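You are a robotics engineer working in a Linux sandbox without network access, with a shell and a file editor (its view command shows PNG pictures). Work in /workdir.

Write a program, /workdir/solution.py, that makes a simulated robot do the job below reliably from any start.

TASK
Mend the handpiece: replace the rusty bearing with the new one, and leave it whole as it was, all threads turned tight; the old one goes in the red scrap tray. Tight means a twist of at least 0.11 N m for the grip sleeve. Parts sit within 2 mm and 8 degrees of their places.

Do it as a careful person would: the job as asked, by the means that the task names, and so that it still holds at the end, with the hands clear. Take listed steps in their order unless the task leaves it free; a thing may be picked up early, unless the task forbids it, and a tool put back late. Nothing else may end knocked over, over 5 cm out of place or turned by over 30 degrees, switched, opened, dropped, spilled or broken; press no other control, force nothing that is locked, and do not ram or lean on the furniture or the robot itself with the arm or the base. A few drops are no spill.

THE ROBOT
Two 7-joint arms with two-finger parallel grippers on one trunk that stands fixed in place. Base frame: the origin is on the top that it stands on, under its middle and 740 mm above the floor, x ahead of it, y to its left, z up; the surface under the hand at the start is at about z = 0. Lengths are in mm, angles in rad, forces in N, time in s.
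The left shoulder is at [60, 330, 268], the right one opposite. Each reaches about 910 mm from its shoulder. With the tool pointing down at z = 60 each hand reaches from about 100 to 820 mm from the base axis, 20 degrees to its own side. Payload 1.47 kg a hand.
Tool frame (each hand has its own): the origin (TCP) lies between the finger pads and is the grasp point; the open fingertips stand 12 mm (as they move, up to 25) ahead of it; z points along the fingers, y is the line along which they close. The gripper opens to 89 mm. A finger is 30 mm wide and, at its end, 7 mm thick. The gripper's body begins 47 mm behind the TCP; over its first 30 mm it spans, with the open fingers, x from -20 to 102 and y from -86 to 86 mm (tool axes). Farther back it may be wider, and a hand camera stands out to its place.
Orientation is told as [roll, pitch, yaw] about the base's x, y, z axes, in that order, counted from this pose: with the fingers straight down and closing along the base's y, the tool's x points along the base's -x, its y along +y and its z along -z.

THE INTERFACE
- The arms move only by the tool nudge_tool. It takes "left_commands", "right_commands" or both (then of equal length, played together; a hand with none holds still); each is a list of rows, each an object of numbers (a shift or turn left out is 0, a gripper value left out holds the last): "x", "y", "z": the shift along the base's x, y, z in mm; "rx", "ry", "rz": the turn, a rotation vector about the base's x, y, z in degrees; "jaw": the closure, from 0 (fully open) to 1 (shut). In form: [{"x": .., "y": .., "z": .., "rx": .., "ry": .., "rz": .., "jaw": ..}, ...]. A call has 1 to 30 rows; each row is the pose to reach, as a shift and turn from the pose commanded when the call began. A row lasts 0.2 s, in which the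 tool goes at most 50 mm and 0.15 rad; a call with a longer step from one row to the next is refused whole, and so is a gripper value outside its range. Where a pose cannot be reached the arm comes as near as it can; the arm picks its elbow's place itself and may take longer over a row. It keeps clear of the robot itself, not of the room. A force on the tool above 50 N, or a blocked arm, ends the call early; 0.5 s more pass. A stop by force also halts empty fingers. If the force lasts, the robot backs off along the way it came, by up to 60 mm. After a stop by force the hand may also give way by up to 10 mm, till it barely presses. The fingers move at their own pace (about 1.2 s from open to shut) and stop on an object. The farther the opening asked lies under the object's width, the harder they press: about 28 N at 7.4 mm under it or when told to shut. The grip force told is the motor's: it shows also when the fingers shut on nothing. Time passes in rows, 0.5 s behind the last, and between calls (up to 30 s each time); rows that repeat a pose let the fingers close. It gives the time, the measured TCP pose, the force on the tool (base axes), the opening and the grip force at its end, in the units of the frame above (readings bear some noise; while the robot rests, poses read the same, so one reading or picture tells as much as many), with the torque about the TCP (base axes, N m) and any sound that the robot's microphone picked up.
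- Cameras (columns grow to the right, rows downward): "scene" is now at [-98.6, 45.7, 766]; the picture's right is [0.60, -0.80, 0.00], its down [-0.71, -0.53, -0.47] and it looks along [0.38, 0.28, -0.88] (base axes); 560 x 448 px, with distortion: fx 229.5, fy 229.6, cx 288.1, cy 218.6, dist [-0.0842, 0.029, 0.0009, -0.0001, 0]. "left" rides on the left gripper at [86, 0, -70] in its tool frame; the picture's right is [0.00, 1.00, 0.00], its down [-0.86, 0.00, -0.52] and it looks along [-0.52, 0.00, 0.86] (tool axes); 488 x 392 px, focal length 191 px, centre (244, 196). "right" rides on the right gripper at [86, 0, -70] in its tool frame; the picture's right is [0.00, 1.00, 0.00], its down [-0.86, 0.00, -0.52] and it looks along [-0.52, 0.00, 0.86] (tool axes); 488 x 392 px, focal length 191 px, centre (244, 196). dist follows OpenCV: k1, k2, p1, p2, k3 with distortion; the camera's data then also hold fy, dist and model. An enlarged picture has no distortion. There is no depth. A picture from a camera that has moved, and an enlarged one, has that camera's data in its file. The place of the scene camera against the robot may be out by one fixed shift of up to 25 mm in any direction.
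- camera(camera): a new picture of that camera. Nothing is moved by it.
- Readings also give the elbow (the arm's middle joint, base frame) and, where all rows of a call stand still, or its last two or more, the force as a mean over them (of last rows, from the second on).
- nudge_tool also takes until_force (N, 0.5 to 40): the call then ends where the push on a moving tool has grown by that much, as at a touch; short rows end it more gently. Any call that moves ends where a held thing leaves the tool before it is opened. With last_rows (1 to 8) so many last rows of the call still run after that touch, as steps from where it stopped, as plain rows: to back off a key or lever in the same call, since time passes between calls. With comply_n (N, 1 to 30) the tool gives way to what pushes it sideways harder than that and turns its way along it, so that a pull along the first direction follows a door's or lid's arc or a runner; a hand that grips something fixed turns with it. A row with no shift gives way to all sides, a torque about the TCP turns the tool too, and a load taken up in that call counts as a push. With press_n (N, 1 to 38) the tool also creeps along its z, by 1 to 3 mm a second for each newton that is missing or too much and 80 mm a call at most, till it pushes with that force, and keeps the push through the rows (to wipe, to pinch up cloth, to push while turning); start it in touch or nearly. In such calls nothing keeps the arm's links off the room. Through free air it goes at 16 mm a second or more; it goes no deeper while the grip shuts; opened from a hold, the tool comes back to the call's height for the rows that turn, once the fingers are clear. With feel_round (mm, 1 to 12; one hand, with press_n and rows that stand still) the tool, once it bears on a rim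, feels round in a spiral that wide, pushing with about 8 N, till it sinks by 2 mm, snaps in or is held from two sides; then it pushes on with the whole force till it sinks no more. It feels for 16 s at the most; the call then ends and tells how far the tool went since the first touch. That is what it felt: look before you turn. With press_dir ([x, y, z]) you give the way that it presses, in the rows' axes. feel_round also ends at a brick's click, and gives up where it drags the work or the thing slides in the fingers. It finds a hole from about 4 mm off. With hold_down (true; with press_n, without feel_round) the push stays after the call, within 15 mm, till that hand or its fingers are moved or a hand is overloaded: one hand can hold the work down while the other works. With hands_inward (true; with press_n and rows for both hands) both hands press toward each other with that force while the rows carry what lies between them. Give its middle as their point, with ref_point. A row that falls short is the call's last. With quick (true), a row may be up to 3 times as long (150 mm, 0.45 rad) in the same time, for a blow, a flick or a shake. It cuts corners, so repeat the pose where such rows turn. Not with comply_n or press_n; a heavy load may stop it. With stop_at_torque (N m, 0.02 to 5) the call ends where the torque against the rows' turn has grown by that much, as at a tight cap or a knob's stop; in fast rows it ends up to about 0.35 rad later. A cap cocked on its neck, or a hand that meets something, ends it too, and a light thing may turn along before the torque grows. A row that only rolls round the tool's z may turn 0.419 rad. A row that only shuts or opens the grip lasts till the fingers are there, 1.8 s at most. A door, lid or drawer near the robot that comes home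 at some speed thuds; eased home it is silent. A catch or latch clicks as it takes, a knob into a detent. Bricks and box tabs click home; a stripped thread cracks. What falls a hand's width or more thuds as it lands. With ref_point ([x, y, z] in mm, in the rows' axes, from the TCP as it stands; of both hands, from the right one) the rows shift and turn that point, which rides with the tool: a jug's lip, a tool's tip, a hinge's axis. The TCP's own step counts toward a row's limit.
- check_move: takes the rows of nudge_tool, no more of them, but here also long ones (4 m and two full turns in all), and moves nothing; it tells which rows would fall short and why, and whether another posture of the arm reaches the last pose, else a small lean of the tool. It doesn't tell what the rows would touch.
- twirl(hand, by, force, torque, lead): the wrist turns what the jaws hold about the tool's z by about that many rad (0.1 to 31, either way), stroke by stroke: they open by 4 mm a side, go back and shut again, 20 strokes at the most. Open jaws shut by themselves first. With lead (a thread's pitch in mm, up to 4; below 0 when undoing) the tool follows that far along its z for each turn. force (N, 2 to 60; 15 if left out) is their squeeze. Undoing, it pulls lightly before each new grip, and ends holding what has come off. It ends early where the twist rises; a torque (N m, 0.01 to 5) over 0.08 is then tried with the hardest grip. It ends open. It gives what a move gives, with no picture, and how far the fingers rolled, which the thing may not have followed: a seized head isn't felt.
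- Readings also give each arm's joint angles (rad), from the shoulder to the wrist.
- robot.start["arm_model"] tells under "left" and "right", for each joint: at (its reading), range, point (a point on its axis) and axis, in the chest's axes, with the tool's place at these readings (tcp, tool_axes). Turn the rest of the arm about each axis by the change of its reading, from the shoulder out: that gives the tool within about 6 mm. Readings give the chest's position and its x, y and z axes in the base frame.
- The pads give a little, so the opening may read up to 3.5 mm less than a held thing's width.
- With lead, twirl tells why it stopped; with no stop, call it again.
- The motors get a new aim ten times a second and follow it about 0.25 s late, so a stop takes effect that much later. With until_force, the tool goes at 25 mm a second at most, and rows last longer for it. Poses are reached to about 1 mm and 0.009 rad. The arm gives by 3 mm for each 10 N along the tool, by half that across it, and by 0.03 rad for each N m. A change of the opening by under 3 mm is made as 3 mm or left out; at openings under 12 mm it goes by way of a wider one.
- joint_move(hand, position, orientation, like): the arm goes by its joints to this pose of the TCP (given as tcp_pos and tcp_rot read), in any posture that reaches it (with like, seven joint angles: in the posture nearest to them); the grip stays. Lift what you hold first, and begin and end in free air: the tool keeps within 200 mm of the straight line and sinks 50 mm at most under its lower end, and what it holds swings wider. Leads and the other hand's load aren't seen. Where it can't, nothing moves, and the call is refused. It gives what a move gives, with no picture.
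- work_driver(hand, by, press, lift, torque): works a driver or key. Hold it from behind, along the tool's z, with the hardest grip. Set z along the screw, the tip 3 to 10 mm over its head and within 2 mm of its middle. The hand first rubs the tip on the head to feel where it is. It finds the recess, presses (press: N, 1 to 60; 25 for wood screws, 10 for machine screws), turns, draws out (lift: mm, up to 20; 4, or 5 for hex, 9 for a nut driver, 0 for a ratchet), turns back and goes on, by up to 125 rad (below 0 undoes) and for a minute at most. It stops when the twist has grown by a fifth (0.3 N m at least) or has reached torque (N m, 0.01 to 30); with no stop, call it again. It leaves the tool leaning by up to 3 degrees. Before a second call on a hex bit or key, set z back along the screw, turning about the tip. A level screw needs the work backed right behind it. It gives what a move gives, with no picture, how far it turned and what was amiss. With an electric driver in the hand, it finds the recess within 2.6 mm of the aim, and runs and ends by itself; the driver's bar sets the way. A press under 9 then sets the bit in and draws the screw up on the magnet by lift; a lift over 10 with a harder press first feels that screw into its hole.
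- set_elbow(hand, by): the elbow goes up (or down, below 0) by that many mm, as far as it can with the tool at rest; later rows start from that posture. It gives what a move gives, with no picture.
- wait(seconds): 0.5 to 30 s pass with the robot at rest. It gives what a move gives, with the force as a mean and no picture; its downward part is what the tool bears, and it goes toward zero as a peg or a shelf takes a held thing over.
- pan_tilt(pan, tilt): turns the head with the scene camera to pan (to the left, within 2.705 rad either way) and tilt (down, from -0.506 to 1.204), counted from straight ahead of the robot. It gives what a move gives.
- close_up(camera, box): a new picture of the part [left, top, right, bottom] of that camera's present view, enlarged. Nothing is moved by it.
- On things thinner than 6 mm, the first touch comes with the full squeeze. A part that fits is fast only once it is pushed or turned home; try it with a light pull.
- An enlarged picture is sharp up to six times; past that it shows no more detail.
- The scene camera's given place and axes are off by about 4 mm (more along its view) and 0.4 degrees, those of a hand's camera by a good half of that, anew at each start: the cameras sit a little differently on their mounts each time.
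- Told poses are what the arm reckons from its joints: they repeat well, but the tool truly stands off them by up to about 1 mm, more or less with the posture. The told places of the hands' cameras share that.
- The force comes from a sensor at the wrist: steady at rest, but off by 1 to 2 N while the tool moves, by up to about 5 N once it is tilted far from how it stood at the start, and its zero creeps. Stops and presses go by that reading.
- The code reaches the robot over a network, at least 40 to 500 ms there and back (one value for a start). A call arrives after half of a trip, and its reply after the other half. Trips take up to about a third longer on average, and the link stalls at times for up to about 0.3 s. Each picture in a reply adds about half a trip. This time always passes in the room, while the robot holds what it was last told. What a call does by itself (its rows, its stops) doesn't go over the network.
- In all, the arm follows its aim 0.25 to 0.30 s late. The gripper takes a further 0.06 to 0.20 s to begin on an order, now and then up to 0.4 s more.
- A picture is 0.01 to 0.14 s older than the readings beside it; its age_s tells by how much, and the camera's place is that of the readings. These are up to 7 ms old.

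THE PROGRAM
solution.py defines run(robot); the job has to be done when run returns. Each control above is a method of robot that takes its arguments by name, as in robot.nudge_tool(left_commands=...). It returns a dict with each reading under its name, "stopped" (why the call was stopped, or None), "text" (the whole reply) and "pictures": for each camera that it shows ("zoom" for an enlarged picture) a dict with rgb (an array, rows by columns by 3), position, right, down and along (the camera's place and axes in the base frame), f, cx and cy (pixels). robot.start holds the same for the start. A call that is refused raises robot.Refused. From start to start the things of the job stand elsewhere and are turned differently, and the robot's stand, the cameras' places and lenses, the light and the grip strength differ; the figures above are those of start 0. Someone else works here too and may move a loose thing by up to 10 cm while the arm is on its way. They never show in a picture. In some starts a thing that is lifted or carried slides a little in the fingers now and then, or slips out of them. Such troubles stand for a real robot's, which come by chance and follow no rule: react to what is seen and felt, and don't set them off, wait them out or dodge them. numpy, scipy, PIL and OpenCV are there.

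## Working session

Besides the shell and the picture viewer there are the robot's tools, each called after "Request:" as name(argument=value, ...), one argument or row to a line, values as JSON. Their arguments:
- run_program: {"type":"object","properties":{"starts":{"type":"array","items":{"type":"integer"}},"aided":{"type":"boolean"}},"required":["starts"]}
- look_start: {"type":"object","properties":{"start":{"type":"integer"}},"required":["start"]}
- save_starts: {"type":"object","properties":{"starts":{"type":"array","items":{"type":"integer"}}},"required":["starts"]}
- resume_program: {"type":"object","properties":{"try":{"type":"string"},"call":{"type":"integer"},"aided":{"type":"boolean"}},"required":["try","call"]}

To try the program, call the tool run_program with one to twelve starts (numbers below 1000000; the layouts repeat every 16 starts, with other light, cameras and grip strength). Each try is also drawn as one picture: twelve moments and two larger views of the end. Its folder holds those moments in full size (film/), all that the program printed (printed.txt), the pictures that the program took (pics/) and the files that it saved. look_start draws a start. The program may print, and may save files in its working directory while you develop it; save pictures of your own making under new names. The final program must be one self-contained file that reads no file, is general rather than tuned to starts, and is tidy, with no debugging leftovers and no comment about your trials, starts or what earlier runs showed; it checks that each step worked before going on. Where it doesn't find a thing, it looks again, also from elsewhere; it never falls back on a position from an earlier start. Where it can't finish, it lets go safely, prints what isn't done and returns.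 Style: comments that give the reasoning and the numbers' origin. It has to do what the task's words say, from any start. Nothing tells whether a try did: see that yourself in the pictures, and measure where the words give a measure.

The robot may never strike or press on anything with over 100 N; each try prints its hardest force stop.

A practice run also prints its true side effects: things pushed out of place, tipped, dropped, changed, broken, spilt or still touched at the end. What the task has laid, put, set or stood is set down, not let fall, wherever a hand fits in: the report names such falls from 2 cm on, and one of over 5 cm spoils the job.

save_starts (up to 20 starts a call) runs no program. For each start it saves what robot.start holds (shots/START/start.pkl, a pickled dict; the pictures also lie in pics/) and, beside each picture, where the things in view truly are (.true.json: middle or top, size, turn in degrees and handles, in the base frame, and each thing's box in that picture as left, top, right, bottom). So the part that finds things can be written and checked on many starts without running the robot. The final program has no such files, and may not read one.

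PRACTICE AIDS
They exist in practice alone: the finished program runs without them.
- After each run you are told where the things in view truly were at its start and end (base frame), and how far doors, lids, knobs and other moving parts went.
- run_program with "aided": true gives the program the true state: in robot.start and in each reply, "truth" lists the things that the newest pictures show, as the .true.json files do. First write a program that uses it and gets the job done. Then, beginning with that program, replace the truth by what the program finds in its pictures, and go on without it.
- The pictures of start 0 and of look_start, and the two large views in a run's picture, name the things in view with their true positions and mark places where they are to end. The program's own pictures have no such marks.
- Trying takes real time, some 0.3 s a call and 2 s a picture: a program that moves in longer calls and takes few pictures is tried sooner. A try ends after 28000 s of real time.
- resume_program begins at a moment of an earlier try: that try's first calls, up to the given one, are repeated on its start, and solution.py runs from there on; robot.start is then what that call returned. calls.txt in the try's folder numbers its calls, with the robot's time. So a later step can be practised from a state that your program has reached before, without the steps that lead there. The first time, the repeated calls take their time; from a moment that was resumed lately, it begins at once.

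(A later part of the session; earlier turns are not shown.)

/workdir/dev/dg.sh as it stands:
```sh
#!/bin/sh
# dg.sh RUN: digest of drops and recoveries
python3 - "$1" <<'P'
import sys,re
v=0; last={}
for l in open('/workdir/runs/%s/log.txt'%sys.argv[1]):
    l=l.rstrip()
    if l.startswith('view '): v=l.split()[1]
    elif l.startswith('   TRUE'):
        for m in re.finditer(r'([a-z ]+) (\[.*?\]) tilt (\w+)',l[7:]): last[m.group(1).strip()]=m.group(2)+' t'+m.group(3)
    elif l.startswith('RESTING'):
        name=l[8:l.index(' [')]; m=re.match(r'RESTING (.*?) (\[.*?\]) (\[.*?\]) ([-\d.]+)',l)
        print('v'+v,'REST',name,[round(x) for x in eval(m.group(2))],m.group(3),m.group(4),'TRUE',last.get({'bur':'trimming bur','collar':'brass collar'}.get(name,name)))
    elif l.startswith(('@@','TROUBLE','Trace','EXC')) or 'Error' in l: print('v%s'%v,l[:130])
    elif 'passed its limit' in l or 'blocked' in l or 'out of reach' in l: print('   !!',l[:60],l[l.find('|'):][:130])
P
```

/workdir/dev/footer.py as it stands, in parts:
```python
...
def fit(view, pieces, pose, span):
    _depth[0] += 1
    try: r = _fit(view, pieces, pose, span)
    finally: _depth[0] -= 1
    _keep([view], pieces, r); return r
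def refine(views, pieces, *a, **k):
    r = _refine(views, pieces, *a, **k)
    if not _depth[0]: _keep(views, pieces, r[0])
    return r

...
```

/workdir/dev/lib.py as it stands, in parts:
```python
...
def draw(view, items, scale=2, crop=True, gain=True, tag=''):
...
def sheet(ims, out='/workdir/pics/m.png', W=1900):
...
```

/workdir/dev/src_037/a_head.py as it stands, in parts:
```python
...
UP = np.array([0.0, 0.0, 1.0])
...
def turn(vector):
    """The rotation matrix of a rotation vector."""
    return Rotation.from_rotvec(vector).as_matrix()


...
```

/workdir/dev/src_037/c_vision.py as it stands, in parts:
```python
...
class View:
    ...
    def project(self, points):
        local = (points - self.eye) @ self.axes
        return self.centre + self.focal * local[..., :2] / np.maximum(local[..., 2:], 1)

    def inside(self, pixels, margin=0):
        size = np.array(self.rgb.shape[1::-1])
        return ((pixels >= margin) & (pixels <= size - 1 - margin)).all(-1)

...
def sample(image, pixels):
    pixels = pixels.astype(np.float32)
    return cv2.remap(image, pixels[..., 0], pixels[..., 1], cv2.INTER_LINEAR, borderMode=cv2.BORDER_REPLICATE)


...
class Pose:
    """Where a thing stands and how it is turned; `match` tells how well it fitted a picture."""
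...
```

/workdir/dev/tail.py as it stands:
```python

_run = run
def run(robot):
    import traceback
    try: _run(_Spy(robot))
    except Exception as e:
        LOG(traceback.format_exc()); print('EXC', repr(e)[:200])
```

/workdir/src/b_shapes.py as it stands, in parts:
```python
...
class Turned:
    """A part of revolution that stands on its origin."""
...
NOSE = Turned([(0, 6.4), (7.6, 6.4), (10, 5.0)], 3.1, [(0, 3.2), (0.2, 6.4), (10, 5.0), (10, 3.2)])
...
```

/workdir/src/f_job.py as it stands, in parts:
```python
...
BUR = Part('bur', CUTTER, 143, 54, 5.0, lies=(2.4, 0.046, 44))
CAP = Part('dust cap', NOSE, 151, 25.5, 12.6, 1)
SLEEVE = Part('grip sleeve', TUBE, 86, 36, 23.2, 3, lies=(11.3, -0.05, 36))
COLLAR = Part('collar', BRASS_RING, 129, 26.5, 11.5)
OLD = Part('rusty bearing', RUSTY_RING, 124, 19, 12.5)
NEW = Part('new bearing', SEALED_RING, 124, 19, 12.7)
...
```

Request:
run_program(
  starts=[32,33,34,35,36,37,38,39,41,43,44,45],
  aided=true,
)

```text
start 32: the program ran to its end; ended at 995 s after 468 calls; force stops 0; side effects: none; picture: runs/043_start32/film.png
truly, at the start (base frame, mm): new bearing middle [158.0, 237.0, 21.0], turned -82.0 degrees; trimming bur middle [265.0, 172.0, 169.0], turned -90.0 degrees; grip sleeve middle [265.0, 172.0, 118.0], turned -90.0 degrees; dust cap middle [265.0, 172.0, 156.0], turned -90.0 degrees; scrap top [225.0, 88.0, 4.0], turned -18.0 degrees
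truly, at the end (base frame, mm): new bearing middle [265.0, 172.0, 127.0], turned -56.0 degrees; trimming bur middle [265.0, 172.0, 169.0], turned -106.0 degrees; grip sleeve middle [265.0, 172.0, 118.0], turned -89.0 degrees; dust cap middle [265.0, 172.0, 156.0], turned -89.0 degrees; scrap top [225.0, 88.0, 4.0], turned -18.0 degrees; red scrap tray middle [225.0, 88.0, 10.0], turned -18.0 degrees; parts board middle [178.0, 218.0, 13.0], turned -82.0 degrees; handpiece leaflet middle [584.0, 172.0, 133.0], turned -90.0 degrees; yellow lower cast middle [249.0, -57.0, 17.0], turned -90.0 degrees
Done: the new bearing is in, the handpiece is whole and tight, the old bearing is in the tray.

start 33: the program ran to its end; ended at 1067 s after 476 calls; force stops 0; side effects: none; picture: runs/043_start33/film.png
truly, at the start (base frame, mm): new bearing middle [214.0, 293.0, 21.0], turned -110.0 degrees; trimming bur middle [265.0, 172.0, 169.0], turned -90.0 degrees; grip sleeve middle [265.0, 172.0, 118.0], turned -90.0 degrees; dust cap middle [265.0, 172.0, 156.0], turned -90.0 degrees; scrap top [187.0, 152.0, 4.0], turned -180.0 degrees; handpiece leaflet middle [586.0, 171.0, 133.0], turned -90.0 degrees; upper articulator frame middle [403.0, -100.0, 10.0], turned -90.0 degrees; yellow lower cast middle [249.0, -57.0, 17.0], turned -90.0 degrees
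truly, at the end (base frame, mm): new bearing middle [265.0, 172.0, 127.0], turned -109.0 degrees; trimming bur middle [265.0, 172.0, 169.0], turned -105.0 degrees; grip sleeve middle [265.0, 172.0, 118.0], turned -79.0 degrees; dust cap middle [265.0, 172.0, 156.0], turned -89.0 degrees; rusty bearing middle [186.0, 152.0, 7.0], turned -62.0 degrees; scrap top [187.0, 152.0, 4.0], turned -180.0 degrees; red scrap tray middle [187.0, 152.0, 10.0], turned -180.0 degrees; parts board middle [221.0, 267.0, 13.0], turned -110.0 degrees; handpiece leaflet middle [586.0, 171.0, 133.0], turned -90.0 degrees
Done: the new bearing is in, the handpiece is whole and tight, the old bearing is in the tray.

start 34: the program ran to its end; ended at 896 s after 456 calls; force stops 0; side effects: none; picture: runs/043_start34/film.png
truly, at the start (base frame, mm): new bearing middle [291.0, 329.0, 21.0], turned -75.0 degrees; trimming bur middle [265.0, 172.0, 169.0], turned -90.0 degrees; grip sleeve middle [265.0, 172.0, 118.0], turned -90.0 degrees; dust cap middle [265.0, 172.0, 156.0], turned -90.0 degrees; scrap top [350.0, 180.0, 4.0], turned -91.0 degrees; handpiece leaflet middle [584.0, 172.0, 133.0], turned -90.0 degrees; parts board middle [312.0, 312.0, 13.0], turned -75.0 degrees; upper articulator frame middle [403.0, -100.0, 10.0], turned -90.0 degrees; yellow lower cast middle [249.0, -57.0, 17.0], turned -90.0 degrees; red scrap tray middle [350.0, 180.0, 10.0], turned -91.0 degrees; black mounting plate middle [250.0, -152.0, 7.0], turned -90.0 degrees
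truly, at the end (base frame, mm): new bearing middle [265.0, 172.0, 127.0], turned -49.0 degrees; trimming bur middle [265.0, 172.0, 169.0], turned -97.0 degrees; grip sleeve middle [265.0, 172.0, 118.0], turned 17.0 degrees; dust cap middle [265.0, 172.0, 156.0], turned -97.0 degrees; scrap top [350.0, 180.0, 4.0], turned -91.0 degrees; red scrap tray middle [350.0, 180.0, 10.0], turned -91.0 degrees; parts board middle [313.0, 312.0, 13.0], turned -76.0 degrees; handpiece leaflet middle [584.0, 172.0, 133.0], turned -90.0 degrees
Done: the new bearing is in, the handpiece is whole and tight, the old bearing is in the tray.

start 35: the program ran to its end; ended at 1073 s after 497 calls; force stops 0; side effects: none; picture: runs/043_start35/film.png
truly, at the start (base frame, mm): new bearing middle [284.0, 269.0, 21.0], turned -53.0 degrees; trimming bur middle [265.0, 172.0, 169.0], turned -90.0 degrees; grip sleeve middle [265.0, 172.0, 118.0], turned -90.0 degrees; dust cap middle [265.0, 172.0, 156.0], turned -90.0 degrees; scrap top [196.0, 107.0, 4.0], turned 47.0 degrees; handpiece leaflet middle [584.0, 172.0, 133.0], turned -90.0 degrees; upper articulator frame middle [403.0, -100.0, 10.0], turned -90.0 degrees; yellow lower cast middle [249.0, -57.0, 17.0], turned -90.0 degrees; red scrap tray middle [196.0, 107.0, 10.0], turned 47.0 degrees; black mounting plate middle [250.0, -152.0, 7.0], turned -90.0 degrees
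truly, at the end (base frame, mm): new bearing middle [265.0, 172.0, 127.0], turned -110.0 degrees; trimming bur middle [265.0, 172.0, 169.0], turned -104.0 degrees; grip sleeve middle [265.0, 172.0, 118.0], turned -65.0 degrees; dust cap middle [265.0, 172.0, 156.0], turned 46.0 degrees; scrap top [196.0, 107.0, 4.0], turned 47.0 degrees; red scrap tray middle [196.0, 107.0, 10.0], turned 47.0 degrees; parts board middle [310.0, 261.0, 13.0], turned -52.0 degrees; handpiece leaflet middle [584.0, 172.0, 133.0], turned -90.0 degrees
Done: the new bearing is in, the handpiece is whole and tight, the old bearing is in the tray.

start 36: the program ran to its end; ended at 1018 s after 454 calls; force stops 0; side effects: none; picture: runs/043_start36/film.png
truly, at the start (base frame, mm): new bearing middle [302.0, 488.0, 21.0], turned -104.0 degrees; grip sleeve middle [215.0, 422.0, 118.0], turned -90.0 degrees; dust cap middle [215.0, 422.0, 156.0], turned -90.0 degrees; scrap top [106.0, 592.0, 4.0], turned 3.0 degrees; lower articulator frame middle [250.0, -20.0, 14.0], turned -90.0 degrees; red post middle [364.0, -136.0, 50.0], turned -90.0 degrees; cross bar middle [385.0, -20.0, 4.0], turned -90.0 degrees; upper articulator frame middle [353.0, 150.0, 10.0], turned -90.0 degrees; articulator leaflet middle [579.0, -20.0, 133.0], turned -90.0 degrees; black mounting plate middle [200.0, 98.0, 7.0], turned -90.0 degrees; pin table middle [316.0, -136.0, 15.0], turned -90.0 degrees; yellow lower cast middle [199.0, 193.0, 17.0], turned -90.0 degrees
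truly, at the end (base frame, mm): trimming bur middle [215.0, 422.0, 169.0], turned -81.0 degrees; grip sleeve middle [215.0, 422.0, 118.0], turned -86.0 degrees; dust cap middle [215.0, 422.0, 156.0], turned -77.0 degrees; scrap top [106.0, 592.0, 4.0], turned 3.0 degrees; parts board middle [311.0, 462.0, 13.0], turned -104.0 degrees; red scrap tray middle [106.0, 592.0, 10.0], turned 3.0 degrees; handpiece leaflet middle [534.0, 422.0, 133.0], turned -90.0 degrees; flask clamp middle [245.0, -685.0, 103.0], turned -90.0 degrees
Done: the new bearing is in, the handpiece is whole and tight, the old bearing is in the tray.

start 37: the program ran to its end; ended at 946 s after 450 calls; force stops 0; side effects: none; picture: runs/043_start37/film.png
truly, at the start (base frame, mm): trimming bur middle [265.0, 172.0, 169.0], turned -90.0 degrees; grip sleeve middle [265.0, 172.0, 118.0], turned -90.0 degrees; dust cap middle [265.0, 172.0, 156.0], turned -90.0 degrees; scrap top [339.0, 105.0, 4.0], turned -142.0 degrees; red scrap tray middle [339.0, 105.0, 10.0], turned -142.0 degrees; yellow lower cast middle [249.0, -57.0, 17.0], turned -90.0 degrees; parts board middle [341.0, 295.0, 13.0], turned -75.0 degrees
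truly, at the end (base frame, mm): trimming bur middle [265.0, 172.0, 169.0], turned -105.0 degrees; grip sleeve middle [265.0, 172.0, 118.0], turned -124.0 degrees; dust cap middle [265.0, 172.0, 156.0], turned -90.0 degrees; scrap top [339.0, 105.0, 4.0], turned -142.0 degrees; red scrap tray middle [339.0, 105.0, 10.0], turned -142.0 degrees; parts board middle [341.0, 294.0, 13.0], turned -75.0 degrees
Done: the new bearing is in, the handpiece is whole and tight, the old bearing is in the tray.

start 38: the program ran to its end; ended at 915 s after 504 calls; force stops 0; side effects: none; picture: runs/043_start38/film.png
truly, at the start (base frame, mm): trimming bur middle [265.0, 172.0, 169.0], turned -90.0 degrees; grip sleeve middle [265.0, 172.0, 118.0], turned -90.0 degrees; dust cap middle [265.0, 172.0, 156.0], turned -90.0 degrees; scrap top [214.0, 94.0, 4.0], turned 42.0 degrees
truly, at the end (base frame, mm): trimming bur middle [265.0, 172.0, 169.0], turned -84.0 degrees; grip sleeve middle [265.0, 172.0, 118.0], turned -82.0 degrees; dust cap middle [265.0, 172.0, 156.0], turned 70.0 degrees; scrap top [214.0, 94.0, 4.0], turned 42.0 degrees; parts board middle [334.0, 232.0, 13.0], turned -69.0 degrees; red scrap tray middle [214.0, 94.0, 10.0], turned 42.0 degrees
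Done: the new bearing is in, the handpiece is whole and tight, the old bearing is in the tray.

start 39: the program ran to its end; ended at 982 s after 494 calls; force stops 0; side effects: none; picture: runs/043_start39/film.png
truly, at the start (base frame, mm): trimming bur middle [265.0, 172.0, 169.0], turned -90.0 degrees; grip sleeve middle [265.0, 172.0, 118.0], turned -90.0 degrees; dust cap middle [265.0, 172.0, 156.0], turned -90.0 degrees; scrap top [233.0, 79.0, 4.0], turned -176.0 degrees; yellow lower cast middle [249.0, -57.0, 17.0], turned -90.0 degrees; red scrap tray middle [233.0, 79.0, 10.0], turned -176.0 degrees
truly, at the end (base frame, mm): trimming bur middle [265.0, 172.0, 169.0], turned -104.0 degrees; grip sleeve middle [265.0, 172.0, 118.0], turned -160.0 degrees; dust cap middle [265.0, 172.0, 156.0], turned -78.0 degrees; scrap top [233.0, 79.0, 4.0], turned -176.0 degrees; red scrap tray middle [233.0, 79.0, 10.0], turned -176.0 degrees; parts board middle [404.0, 162.0, 13.0], turned -128.0 degrees; yellow lower cast middle [249.0, -57.0, 17.0], turned -90.0 degrees
Done: the new bearing is in, the handpiece is whole and tight, the old bearing is in the tray.

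start 41: the program ran to its end; ended at 1043 s after 487 calls; force stops 0; side effects: none; picture: runs/043_start41/film.png
truly, at the start (base frame, mm): trimming bur middle [165.0, 172.0, 169.0], turned -90.0 degrees; grip sleeve middle [165.0, 172.0, 118.0], turned -90.0 degrees; dust cap middle [165.0, 172.0, 156.0], turned -90.0 degrees; scrap top [223.0, 96.0, 4.0], turned -143.0 degrees; handpiece leaflet middle [507.0, 167.0, 133.0], turned -90.0 degrees; red scrap tray middle [223.0, 96.0, 10.0], turned -143.0 degrees; upper articulator frame middle [303.0, -100.0, 10.0], turned -90.0 degrees; yellow lower cast middle [149.0, -57.0, 17.0], turned -90.0 degrees
truly, at the end (base frame, mm): trimming bur middle [165.0, 172.0, 169.0], turned -30.0 degrees; grip sleeve middle [165.0, 172.0, 118.0], turned -91.0 degrees; dust cap middle [165.0, 172.0, 156.0], turned -53.0 degrees; scrap top [223.0, 96.0, 4.0], turned -143.0 degrees; parts board middle [70.0, 180.0, 13.0], turned -84.0 degrees; red scrap tray middle [223.0, 96.0, 10.0], turned -143.0 degrees; guide pin middle [314.0, -554.0, 61.0], turned -90.0 degrees; plaster mould middle [155.0, -651.0, 14.0], turned -90.0 degrees; gold flask bottom middle [155.0, -773.0, 17.0], turned -90.0 degrees; yellow lower cast middle [149.0, -57.0, 17.0], turned -90.0 degrees
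Done: the new bearing is in, the handpiece is whole and tight, the old bearing is in the tray.

start 43: the program ran to its end; ended at 950 s after 449 calls; force stops 0; side effects: none; picture: runs/043_start43/film.png
truly, at the start (base frame, mm): new bearing middle [323.0, 223.0, 21.0], turned -63.0 degrees; trimming bur middle [265.0, 172.0, 169.0], turned -90.0 degrees; grip sleeve middle [265.0, 172.0, 118.0], turned -90.0 degrees; dust cap middle [265.0, 172.0, 156.0], turned -90.0 degrees; scrap top [228.0, 82.0, 4.0], turned 140.0 degrees; red scrap tray middle [228.0, 82.0, 10.0], turned 140.0 degrees; yellow lower cast middle [249.0, -57.0, 17.0], turned -90.0 degrees; parts board middle [347.0, 210.0, 13.0], turned -63.0 degrees; handpiece leaflet middle [584.0, 172.0, 133.0], turned -90.0 degrees; upper articulator frame middle [403.0, -100.0, 10.0], turned -90.0 degrees; black mounting plate middle [250.0, -152.0, 7.0], turned -90.0 degrees
truly, at the end (base frame, mm): trimming bur middle [265.0, 172.0, 169.0], turned 30.0 degrees; grip sleeve middle [265.0, 172.0, 118.0], turned 16.0 degrees; dust cap middle [265.0, 172.0, 156.0], turned -88.0 degrees; scrap top [228.0, 82.0, 4.0], turned 140.0 degrees; parts board middle [347.0, 210.0, 13.0], turned -64.0 degrees; red scrap tray middle [228.0, 82.0, 10.0], turned 140.0 degrees; handpiece leaflet middle [584.0, 172.0, 133.0], turned -90.0 degrees
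Done: the new bearing is in, the handpiece is whole and tight, the old bearing is in the tray.

start 44: the program ran to its end; ended at 1040 s after 449 calls; force stops 0; side effects: none; picture: runs/043_start44/film.png
truly, at the start (base frame, mm): new bearing middle [356.0, 242.0, 21.0], turned -85.0 degrees; trimming bur middle [265.0, 172.0, 169.0], turned -90.0 degrees; grip sleeve middle [265.0, 172.0, 118.0], turned -90.0 degrees; dust cap middle [265.0, 172.0, 156.0], turned -90.0 degrees; scrap top [265.0, 59.0, 4.0], turned -90.0 degrees; parts board middle [374.0, 221.0, 13.0], turned -85.0 degrees; handpiece leaflet middle [584.0, 172.0, 133.0], turned -90.0 degrees; upper articulator frame middle [403.0, -100.0, 10.0], turned -90.0 degrees; yellow lower cast middle [249.0, -57.0, 17.0], turned -90.0 degrees; red scrap tray middle [265.0, 59.0, 10.0], turned -90.0 degrees
truly, at the end (base frame, mm): new bearing middle [265.0, 172.0, 127.0], turned -108.0 degrees; trimming bur middle [265.0, 172.0, 169.0], turned -149.0 degrees; grip sleeve middle [265.0, 172.0, 118.0], turned 14.0 degrees; dust cap middle [265.0, 172.0, 156.0], turned -90.0 degrees; scrap top [265.0, 59.0, 4.0], turned -90.0 degrees; red scrap tray middle [265.0, 59.0, 10.0], turned -90.0 degrees; parts board middle [373.0, 221.0, 13.0], turned -85.0 degrees; handpiece leaflet middle [584.0, 172.0, 133.0], turned -90.0 degrees
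Done: the new bearing is in, the handpiece is whole and tight, the old bearing is in the tray.

start 45: the program ran to its end; ended at 474 s after 227 calls; force stops 0; side effects: none; picture: runs/043_start45/film.png
truly, at the start (base frame, mm): new bearing middle [300.0, 362.0, 21.0], turned -105.0 degrees; trimming bur middle [265.0, 222.0, 169.0], turned -90.0 degrees; grip sleeve middle [265.0, 222.0, 118.0], turned -90.0 degrees; dust cap middle [265.0, 222.0, 156.0], turned -90.0 degrees; scrap top [351.0, 201.0, 4.0], turned -133.0 degrees; yellow lower cast middle [249.0, -7.0, 17.0], turned -90.0 degrees; upper articulator frame middle [403.0, -50.0, 10.0], turned -90.0 degrees; black mounting plate middle [250.0, -102.0, 7.0], turned -90.0 degrees; red scrap tray middle [351.0, 201.0, 10.0], turned -133.0 degrees; handpiece leaflet middle [584.0, 222.0, 133.0], turned -90.0 degrees
truly, at the end (base frame, mm): new bearing middle [301.0, 361.0, 21.0], turned -105.0 degrees; brass collar middle [432.0, 209.0, 6.0], turned 173.0 degrees; trimming bur middle [329.0, 331.0, 36.0], turned -65.0 degrees; grip sleeve middle [184.0, 47.0, 32.0], turned -129.0 degrees; dust cap middle [400.0, 105.0, 5.0], turned -140.0 degrees; rusty bearing middle [265.0, 222.0, 127.0], turned -90.0 degrees; scrap top [351.0, 201.0, 4.0], turned -133.0 degrees; handpiece leaflet middle [584.0, 222.0, 133.0], turned -90.0 degrees; red scrap tray middle [351.0, 201.0, 10.0], turned -133.0 degrees; parts board middle [310.0, 336.0, 13.0], turned -105.0 degrees
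Stopped: there is no room for the hand at [433. 217.  60.]. Not done: take off the collar; take off the rusty bearing; fit the new bearing; fit the collar; fit the grip sleeve; fit the dust cap; fit the bur.
```

```bash
cd /workdir; for s in runs/043_*; do echo == $s; dev/dg.sh $(basename $s) | cut -c1-200| head -12; grep -h "^twist" $s/log.txt | awk '{print "  twist", $NF}'; done; grep -n -B12 -A3 "TROUBLE the part has left" runs/043_start45/log.txt | cut -c1-230 | head -40
```

```text
== runs/043_start32
  twist -0.887:0.15
== runs/043_start33
  twist -0.744:0.16
== runs/043_start34
  twist -0.679:0.16
== runs/043_start35
  twist -0.587:0.20
== runs/043_start36
  twist 0.364:0.19
== runs/043_start37
  twist -0.664:0.16
== runs/043_start38
  twist -0.781:0.15
== runs/043_start39
v56 TROUBLE the grip sleeve is not tight
  twist -0.761:0.07
  twist 0.712:0.17
== runs/043_start41
   !!   l t958 c435 [90.8, 179.5, 102.3] b-69 tilt [-34.0, 70.0] F )
v66 TROUBLE the fingers met something on the way to the bur
  twist -0.989:0.20
== runs/043_start43
  twist -0.643:0.15
== runs/043_start44
  twist -0.686:0.18
== runs/043_start45
v28 TROUBLE there is no room for the hand at [436. 152.  56.]
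v29 TROUBLE the part has left the fingers
v36 REST collar [432, 209, 3] [0.14, 0.99, -0.03] 0.68 TRUE [432, 209, 6] t90
v36 TROUBLE there is no room for the hand at [433. 217.  60.]
v43 REST collar [432, 209, 3] [0.11, 0.99, -0.01] 0.69 TRUE [432, 209, 6] t90
v43 TROUBLE there is no room for the hand at [433. 217.  60.]
v50 REST collar [432, 209, 3] [-0.14, -0.99, 0.01] 0.68 TRUE [432, 209, 6] t90
v50 TROUBLE there is no room for the hand at [431. 201.  60.]
v57 REST collar [432, 209, 3] [0.12, 0.99, -0.0] 0.72 TRUE [432, 209, 6] t90
v57 TROUBLE there is no room for the hand at [433. 217.  60.]
267-  l t352 c152 [435.9, 151.6, 201.5] b-157 tilt [3.0, 3.0] F [-0.3, -0.2, 0.0] q137 [0.7, -0.3, -2.2] w 12.0 
268-TROUBLE there is no room for the hand at [436. 152.  56.]
269-   TRUE brass collar [436, 152, 180] tilt 0
270-  l t353 c153 [435.8, 151.7, 201.7] b-157 tilt [2.0, 3.0] F [-0.5, -0.3, 0.0] q137 [0.7, -0.3, -2.2] w 12.0 
271-view 29
272-   TRUE brass collar [436, 152, 216] tilt 0
273-  l t354 c155 [435.6, 151.3, 238.2] b-157 tilt [2.0, 3.0] F [-0.3, -0.1, 0.0] q137 [0.7, -0.3, -2.2] w 12.0 
274-==== step remove collar 4
275-spot cost 242.06 [406.0, 288.0]
276-stance [406.0, 288.0, 26.5] 1.23 -0.0 4.5
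277-   TRUE brass collar [431, 202, 5] tilt 4
278-  l t357 c156 [430.3, 210.0, 238.6] b-68 tilt [1.0, -3.0] F [-0.3, -0.2, 0.2] q137 [0.5, -0.2, -0.8] w 0.0 heard: thud | stopped in row 13 (left hand): the held thing left the tool; the commanded pose is now the measured one
279:TROUBLE the part has left the fingers
280-   TRUE brass collar [432, 209, 6] tilt 90
281-  l t358 c157 [430.2, 209.9, 238.5] b-68 tilt [1.0, -3.0] F [-0.5, -0.2, 0.2] q137 [0.5, -0.2, -0.8] w 0.0 
282-view 30
```

```bash
cd /workdir; cat dev/build.sh; grep -n "#DEV\|LOG(" src/*.py | grep -v "^src/[a-z]_[a-z]*.py:[0-9]*: *LOG(.*)$" | cut -c1-170
```

```text
#!/bin/sh
# build.sh [extra files]: solution.py = src + dev hooks + extra
cd /workdir; cat src/[a-z]_*.py dev/footer.py "$@" dev/tail.py > solution.py; python3 -m pyflakes solution.py 2>/dev/null | grep -v redefin; python3 -m py_compile solution.py
src/g_steps.py:18:        trace = []  #DEV
src/g_steps.py:25:            trace.append('%.1f:%.1f(%.0f)' % (arm.tcp[2], load[2], np.hypot(*load[:2])))  #DEV
src/g_steps.py:294:        trace = []  #DEV
src/g_steps.py:299:            trace.append('%.3f:%.2f' % (bearing_of(arm.tool), twist))  #DEV
src/g_steps.py:463:        self.arm.look()  #DEV
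src/g_steps.py:524:                self.arm.look()  #DEV
src/g_steps.py:543:        steps = RESUME(self, steps)  #DEV
src/g_steps.py:546:                KEEP(self, steps)  #DEV
```

```bash
cd /workdir; cat > dev/st.py <<'X'
from lib import *
import pickle
_PARTS={p.name:p for p in (BUR,CAP,SLEEVE,COLLAR,OLD,NEW)}
def state(run,n):
    made={}
    class U(pickle.Unpickler):
        def persistent_load(s,p):
            if p[0]=='part': return _PARTS[p[1]]
            if p[0]=='robot': return None
            if p[2] not in made:
                o=made[p[2]]=object.__new__(globals()[p[1]]); o.__dict__.update(p[3])
            return made[p[2]]
    j=object.__new__(Job); j.__dict__.update(U(open('/workdir/runs/%s/state_%02d.pkl'%(run,n),'rb')).load()); return j
X
./py - <<'X'
from st import *
for d in sorted(glob.glob('runs/043_*')):
    j=state(d[5:],10); print(d, j.axis.round(), j.back)
import json
for f in glob.glob('shots/13/pics/*.true.json')[:1]+glob.glob('shots/0/pics/*scene*.true.json')[:1]:
    for t in (lambda x: x if isinstance(x,list) else x.get('things',x))(json.load(open(f))):
        print(t)
X
grep -n -B8 -A12 "fingers met something" runs/043_start41/log.txt | cut -c1-330; grep -n -B12 -A3 "is not tight" runs/043_start39/log.txt | cut -c1-250 | grep -v "^[0-9]*-  l t.* w 2[23]\.[0-9] $"
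```

```text
runs/043_start32 [265. 172.   0.] 477.0
runs/043_start33 [265. 172.   0.] 491.0
runs/043_start34 [265. 172.   0.] 483.0
runs/043_start35 [265. 172.   0.] 471.0
runs/043_start36 [215. 422.   0.] 427.0
runs/043_start37 [265. 172.   0.] 515.0
runs/043_start38 [265. 172.   0.] 505.0
runs/043_start39 [265. 172.   0.] 485.0
runs/043_start41 [165. 172.   0.] 403.0
runs/043_start43 [265. 172.   0.] 471.0
runs/043_start44 [265. 172.   0.] 483.0
runs/043_start45 [265. 222.   0.] 479.0
{'name': 'trimming bur', 'centre': [265.0, 222.0, 169.0], 'size': [6.0, 6.0, 52.0], 'yaw': -90.0, 'tilt': 0, 'foot_top_z': [143.0, 195.0]}
{'name': 'grip sleeve', 'centre': [265.0, 222.0, 118.0], 'size': [25.0, 24.0, 64.0], 'yaw': -90.0, 'tilt': 0, 'foot_top_z': [86.0, 150.0], 'box': [292, 208, 300, 223]}
{'name': 'dust cap', 'centre': [265.0, 222.0, 156.0], 'size': [13.0, 13.0, 10.0], 'yaw': -90.0, 'tilt': 0, 'foot_top_z': [151.0, 161.0]}
{'name': 'scrap', 'top': [351.0, 201.0, 4.0], 'size': [84.0, 64.0], 'yaw': -133.0}
{'name': 'parts board', 'centre': [310.0, 336.0, 13.0], 'size': [84.0, 76.0, 26.0], 'yaw': -105.0, 'tilt': 0, 'foot_top_z': [0.0, 26.0], 'box': [263, 193, 289, 221]}
{'name': 'yellow lower cast', 'centre': [249.0, -7.0, 17.0], 'size': [59.0, 54.0, 33.0], 'yaw': -90.0, 'tilt': 0, 'foot_top_z': [0.0, 33.0], 'box': [348, 258, 370, 280]}
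{'name': 'new bearing', 'centre': [158.0, 237.0, 21.0], 'size': [13.0, 12.0, 5.0], 'yaw': -82.0, 'tilt': 0, 'foot_top_z': [18.0, 23.0]}
{'name': 'trimming bur', 'centre': [265.0, 172.0, 169.0], 'size': [6.0, 6.0, 52.0], 'yaw': -90.0, 'tilt': 0, 'foot_top_z': [143.0, 195.0]}
{'name': 'grip sleeve', 'centre': [265.0, 172.0, 118.0], 'size': [25.0, 24.0, 64.0], 'yaw': -90.0, 'tilt': 0, 'foot_top_z': [86.0, 150.0], 'box': [319, 208, 328, 221]}
{'name': 'dust cap', 'centre': [265.0, 172.0, 156.0], 'size': [13.0, 13.0, 10.0], 'yaw': -90.0, 'tilt': 0, 'foot_top_z': [151.0, 161.0]}
{'name': 'scrap', 'top': [225.0, 88.0, 4.0], 'size': [84.0, 64.0], 'yaw': -18.0}
{'name': 'red scrap tray', 'centre': [225.0, 88.0, 10.0], 'size': [90.0, 70.0, 20.0], 'yaw': -18.0, 'tilt': 0, 'foot_top_z': [0.0, 20.0], 'box': [318, 235, 350, 265]}
{'name': 'yellow lower cast', 'centre': [249.0, -57.0, 17.0], 'size': [59.0, 54.0, 33.0], 'yaw': -90.0, 'tilt': 0, 'foot_top_z': [0.0, 33.0], 'box': [366, 258, 387, 279]}
{'name': 'handpiece leaflet', 'centre': [584.0, 172.0, 133.0], 'size': [420.0, 193.0, 265.0], 'yaw': -90.0, 'tilt': 0, 'foot_top_z': [0.0, 265.0], 'box': [307, 89, 445, 216]}
721-view 65
722-standing bur [90.29, 181.69, 10.0] [-0.35, 0.43, 0.0] 0.6
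723-view 66
724-block [-0.23, -0.03, 0.0] 0.5
725-  l t954 c432 [90.8, 179.4, 102.3] b-69 tilt [-27.0, 77.0] F [0.2, 0.2, -0.2] q137 [1.1, 0.4, -0.2] w 18.9 
726-  l t956 c433 [90.8, 179.4, 102.3] b-69 tilt [-27.0, 77.0] F [0.1, 0.3, -0.5] q137 [1.1, 0.4, -0.2] w 18.9 
727-  l t957 c434 [90.9, 179.7, 102.2] b-70 tilt [-34.0, 71.0] F [-0.1, 0.1, -0.1] q137 [1.0, 0.4, -0.2] w 18.9 
728-  l t958 c435 [90.8, 179.5, 102.3] b-69 tilt [-34.0, 70.0] F [-0.1, 0.4, -0.1] q137 [1.0, 0.4, -0.2] w 18.9 left hand out of reach, approached as far as the arm can: row 1 (row 1: the arm would meet the robot's body; short by 4.0 mm and 0.0 rad)
729:TROUBLE the fingers met something on the way to the bur
730-  l t959 c436 [90.8, 179.6, 102.3] b-69 tilt [-34.0, 70.0] F [-0.1, 0.0, -0.3] q137 [1.0, 0.4, -0.2] w 18.9 
731-view 67
732-  l t961 c438 [90.6, 179.9, 238.3] b-69 tilt [-36.0, 70.0] F [-0.2, 0.1, -0.2] q137 [0.9, 0.3, -0.2] w 18.9 
733-==== step install bur 4
734-  l t962 c439 [90.6, 179.7, 237.9] b-69 tilt [-34.0, 71.0] F [-0.1, 0.2, -0.4] q137 [0.9, 0.3, -0.2] w 18.9 
735-view 68
736-stance [90.4, 181.23, 64.0] 0.15 0.08 0.17
737-  l t964 c441 [90.9, 181.3, 237.7] b-70 tilt [-27.0, 77.0] F [0.0, 0.1, -0.4] q137 [0.9, 0.3, -0.2] w 18.9 
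738-  l t966 c442 [90.9, 181.2, 237.7] b-70 tilt [-27.0, 77.0] F [-0.2, 0.2, -0.3] q137 [0.9, 0.3, -0.2] w 18.9 
739-view 69
740-board again [70.4, 179.23, 0.0] 0.91
741-view 70
635-twist -0.697:0.07 -0.699:0.04 -0.704:0.07 -0.712:0.05 -0.712:0.04 -0.721:0.04 -0.726:0.07 -0.728:0.03 -0.735:0.06 -0.740:0.10 -0.742:0.02 -0.749:0.12 -0.754:0.11 -0.760:0.13 -0.761:0.07
636-  l t810 c382 [265.6, 171.7, 122.2] b-44 tilt [1.0, 1.0] F [-0.3, -1.3, -0.1] q137 [0.5, 0.2, -0.2] w 37.1 
637:TROUBLE the grip sleeve is not tight
638-view 57
639-  l t812 c384 [265.1, 172.1, 237.7] b-44 tilt [1.0, 1.0] F [-0.2, -1.2, -0.2] q137 [0.5, 0.1, -0.2] w 37.1 
640-==== step install grip sleeve 4
```

```bash
cd /workdir; ./py - <<'X'
from st import *
ims=[]
for run in ('043_start45','043_start37'):
    j=state(run,10); v=LV(run,1); ims.append(draw(v,[],1.0,crop=False,tag=run))
    c=np.clip(j.clear*3,0,255).astype(np.uint8)[::-1,::-1]; ims.append(cv2.cvtColor(c,cv2.COLOR_GRAY2BGR))
    print(j.plan.places[0,0], j.plan.eye)
sheet(ims,W=1000)
X
```

```text
[-100. -300.] [242.03959746  98.79335569 493.99415706]
[-100. -300.] [243.28750703 100.31797416 494.36424837]
```

View /workdir/pics/m.png

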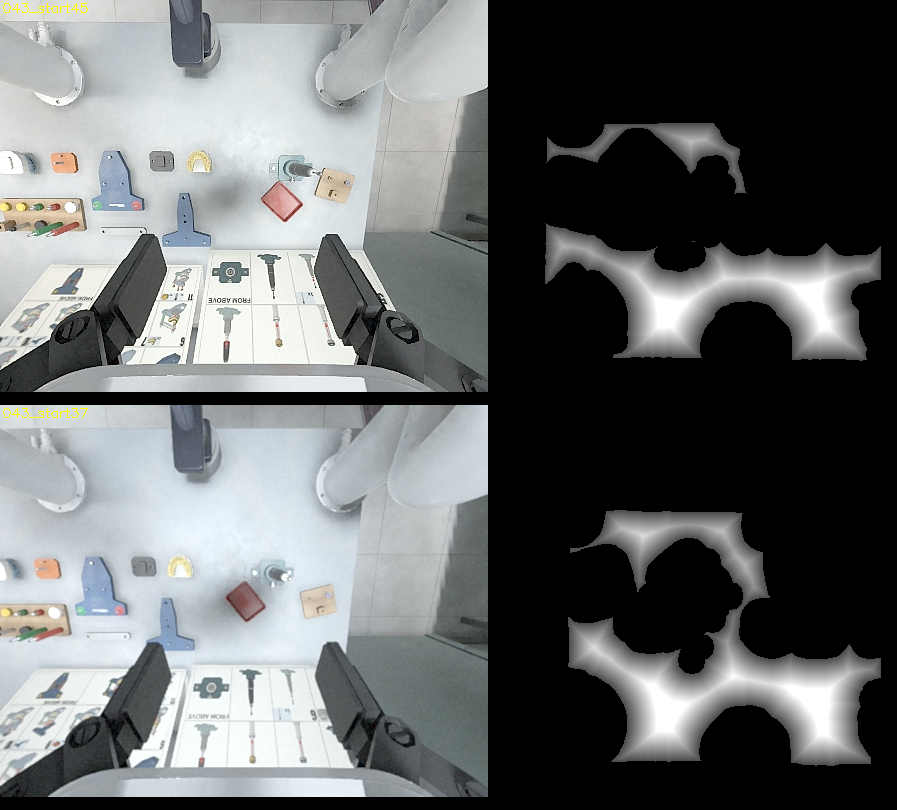

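```bash
cd /workdir; grep -n -A22 "==== step install bur 4" runs/043_start41/log.txt | cut -c1-150 | tail -16; ./py - <<'X'
from st import *
# leaflet lean: photo-consistency of an inclined plane between wide views
run='042_start0'
V=[LV(run,n) for n in range(1,100)]
V=[v for v in V if v.focal<420 and v.inside(v.project(np.array([[530,120,80.],[530,220,80]])),5).all()]
print(len(V),[ (v.eye.round().tolist()) for v in V][:8])
for x0 in (480,488,496,504):
  row=[]
  for k in (0,0.2,0.3,0.36,0.45,0.55,0.65,0.75):
    y,z=np.meshgrid(np.arange(100,240,2.),np.arange(15,110,2.)); P=np.dstack([x0+k*z,y,z])
    T=[sample(v.tone.mean(-1),v.project(P)) for v in V[:8]]; T=[(t-cv2.GaussianBlur(t,(0,0),6)).ravel() for t in T]
    C=np.corrcoef(T); row.append(round(float((C.sum()-len(T))/(len(T)**2-len(T))),2))
  print(x0,row)
X
```

```text
740-board again [70.4, 179.23, 0.0] 0.91
741-view 70
742-board fits [0.17, 0.27, 0.72, 0.25]
743-  l t969 c445 [90.9, 181.2, 237.7] b-70 tilt [-27.0, 77.0] F [0.0, 0.0, -0.2] q137 [0.9, 0.3, -0.2] w 18.9 
744-  l t970 c446 [91.4, 180.1, 237.9] b-70 tilt [-27.0, 77.0] F [0.0, -0.2, -0.2] q137 [0.9, 0.3, -0.2] w 18.9 
745-  l t978 c447 [91.0, 180.1, 101.8] b-70 tilt [-25.0, 76.0] F [-0.1, 0.1, -0.1] q137 [2.1, -1.0, 0.9] w 18.9 
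746-view 71
747-standing bur [90.15, 181.76, 10.0] [-0.31, 0.27, 0.0] 0.56
748-view 72
749-block [-0.16, -0.34, 0.0] 0.53
750-stance [90.3, 181.16, 64.0] 0.15 0.08 0.32
751-  l t982 c450 [91.1, 179.9, 238.2] b-70 tilt [-23.0, 71.0] F [-0.1, 0.1, -0.2] q137 [2.4, -0.5, 1.0] w 18.9 
752-  l t983 c451 [90.3, 180.7, 237.9] b-70 tilt [-23.0, 75.0] F [0.1, 0.2, -0.1] q137 [2.4, -0.5, 1.0] w 18.9 
753-  l t984 c452 [90.3, 180.7, 237.9] b-70 tilt [-23.0, 75.0] F [0.0, 0.0, -0.4] q137 [2.4, -0.5, 1.0] w 18.9 
754-view 73
755-board again [70.3, 179.16, 0.0] 0.91
3 [[242.0, 100.0, 495.0], [423.0, 291.0, 303.0], [385.0, 314.0, 303.0]]
480 [0.0, 0.22, 0.28, 0.3, 0.42, 0.76, 0.9, 0.71]
488 [0.19, 0.36, 0.41, 0.51, 0.79, 0.87, 0.57, 0.34]
496 [0.28, 0.44, 0.64, 0.79, 0.79, 0.43, 0.18, 0.06]
504 [0.41, 0.59, 0.7, 0.59, 0.24, -0.0, -0.05, 0.02]
```

```bash
cd /workdir; cat > dev/capfit.py <<'X'
from st import *
from multiprocessing import Pool
SETS=[('042_start7',60,(387,268,7),127),('042_start7',96,(387,268,7),127),('042_start7',34,(389,261,5),180),('042_start4',76,(339,341,6),90),('042_start4',105,(294,347,5),180),
 ('042_start4',120,(301,308,7),127),('042_start6',40,(274,109,6),90),('042_start6',87,(274,109,6),90),('042_start2',27,(72,36,5),180)]
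def best(a):
    run,n,c,t=a; views=[LV(run,k) for k in (n-2,n-1,n)]; P=CAP.centred; out=[]
    for k in range(12 if t<180 else 1):
        ax=turn(k*math.pi/6*UP)@turn([0,math.radians(t),0])
        for v in views:
            f=fit(v,P,Pose(c,ax),[1.5,2.5,2.5,0.2,0.15,0]); out.append(refine(views,P,f,[2,2,2,.2,.2,0],7)[0])
    b=max(out,key=lambda p:p.match); return b.origin,b.axes,b.match
if __name__=='__main__':
    R=Pool(4).map(best,SETS); pickle.dump(R,open('/tmp/capfit.pkl','wb')); ims=[]
    for a,(o,ax,m) in zip(SETS,R):
        print(a,o.round(1),ax[:,2].round(2),round(m,2))
        if a[1] in (60,76,34):
            for k in (2,0): ims.append(draw(LV(a[0],a[1]-k),[(CAP.centred,Pose(o,ax))],2.6))
    sheet(ims,W=1000)
X
nproc; time ./py dev/capfit.py
```

```text
2
('042_start7', 60, (387, 268, 7), 127) [387.  267.5   7. ] [ 0.31 -0.76 -0.57] 0.52
('042_start7', 96, (387, 268, 7), 127) [387.2 267.2   6.8] [ 0.32 -0.77 -0.55] 0.5
('042_start7', 34, (389, 261, 5), 180) [388.7 261.3   4.3] [ 0.01  0.02 -1.  ] 0.6
('042_start4', 76, (339, 341, 6), 90) [339.4 341.1   5.7] [0.79 0.62 0.  ] 0.54
('042_start4', 105, (294, 347, 5), 180) [293.9 346.7   4.6] [-0.01  0.03 -1.  ] 0.53
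('042_start4', 120, (301, 308, 7), 127) [301.1 308.1   6.5] [-0.37  0.7  -0.61] 0.47
('042_start6', 40, (274, 109, 6), 90) [274.4 108.3   6.4] [ 0.93 -0.35  0.08] 0.44
('042_start6', 87, (274, 109, 6), 90) [273.6 107.8   4.2] [-0.38 -0.91 -0.15] 0.39
('042_start2', 27, (72, 36, 5), 180) [72.3 36.2  5.1] [-0.01  0.05 -1.  ] 0.58
real	0m19.875s
user	0m38.416s
sys	0m0.233s
```

View /workdir/pics/m.png

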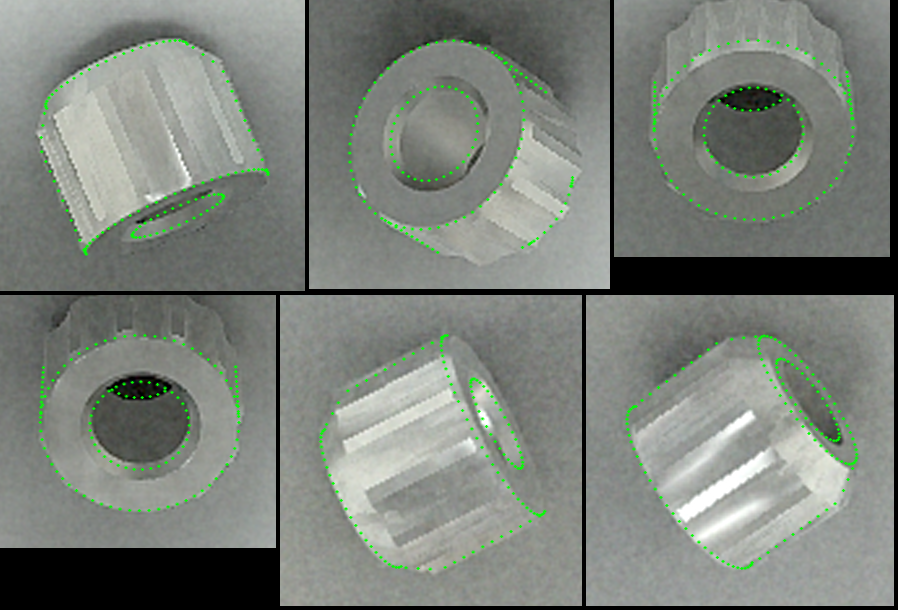

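```bash
cd /workdir; cat > dev/capvar.py <<'X'
from st import *
from capfit import SETS
R=L('/tmp/capfit.pkl')
VAR={'now':NOSE,
 'a':Turned([(0,6.4),(7.6,6.4),(10,5.0)],3.1,[(0,3.8),(0.2,6.4),(10,5.0),(10,3.2)]),
 'b':Turned([(0,6.4),(8,6.4),(10,4.9)],3.1,[(0,3.8),(0.1,6.4),(10,4.9),(10,3.2)]),
 'c':Turned([(0,6.4),(8,6.4),(10,4.9)],3.1,[(0,3.8),(0.1,6.4),(8,6.3),(10,4.9),(10,3.2)]),
 'd':Turned([(0,6.4),(8,6.4),(10,5.0)],3.1,[(0,3.8),(0.1,6.4),(10,5.0),(10,3.4)]),
 'e':Turned([(0,6.3),(8,6.3),(10,4.8)],3.1,[(0,3.7),(0.1,6.4),(10,4.8),(10,3.2)]),
}
VS=[[LV(a[0],k) for k in (a[1]-2,a[1]-1,a[1])] for a in SETS]
logged=[]
for d in sorted(glob.glob('runs/043_*'))[:8]:
    for f in L(d+'/fits.pkl'):
        if len(f[1])==1 and f[1][0][0]=='NOSE': logged.append((LV(d[5:],f[0][0]),f))
print(len(logged), np.round([f[4] for v,f in logged],2))
for k,S in VAR.items():
    P=[(S,-5*UP)]
    m=[refine(v,P,Pose(o,ax),[2,2,2,.2,.2,0],5)[0].match for v,(o,ax,_) in zip(VS,R)]
    s=[refine([v],[(S,f[1][0][1])],Pose(f[2],f[3]),[1,1,1,0,0,0],4)[0].match for v,f in logged]
    print(k,np.round(m,2),round(np.mean(m),3),'| logged mean %.3f min %.2f'%(np.mean(s),np.min(s)))
X
./py dev/capvar.py
```

```text
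50 [0.73 0.92 0.91 0.84 0.87 0.75 0.76 0.87 0.64 0.83 0.88 0.71 0.7  0.76
 0.74 0.82 0.9  0.78 0.74 0.79 0.64 0.83 0.83 0.87 0.81 0.83 0.86 0.87
 0.81 0.89 0.77 0.78 0.79 0.79 0.8  0.86 0.75 0.78 0.67 0.71 0.57 0.87
 0.87 0.75 0.71 0.79 0.81 0.79 0.94 0.79]
now [0.51 0.5  0.61 0.57 0.53 0.47 0.44 0.41 0.59] 0.512 | logged mean 0.799 min 0.57
a [0.63 0.55 0.73 0.59 0.58 0.56 0.44 0.38 0.72] 0.575 | logged mean 0.799 min 0.57
b [0.67 0.57 0.74 0.63 0.57 0.59 0.43 0.4  0.72] 0.591 | logged mean 0.806 min 0.57
c [0.59 0.51 0.68 0.54 0.55 0.52 0.3  0.31 0.64] 0.516 | logged mean 0.702 min 0.53
d [0.67 0.58 0.72 0.61 0.57 0.59 0.42 0.4  0.72] 0.588 | logged mean 0.725 min 0.53
e [0.6  0.51 0.69 0.62 0.57 0.56 0.41 0.4  0.73] 0.566 | logged mean 0.709 min 0.53
```

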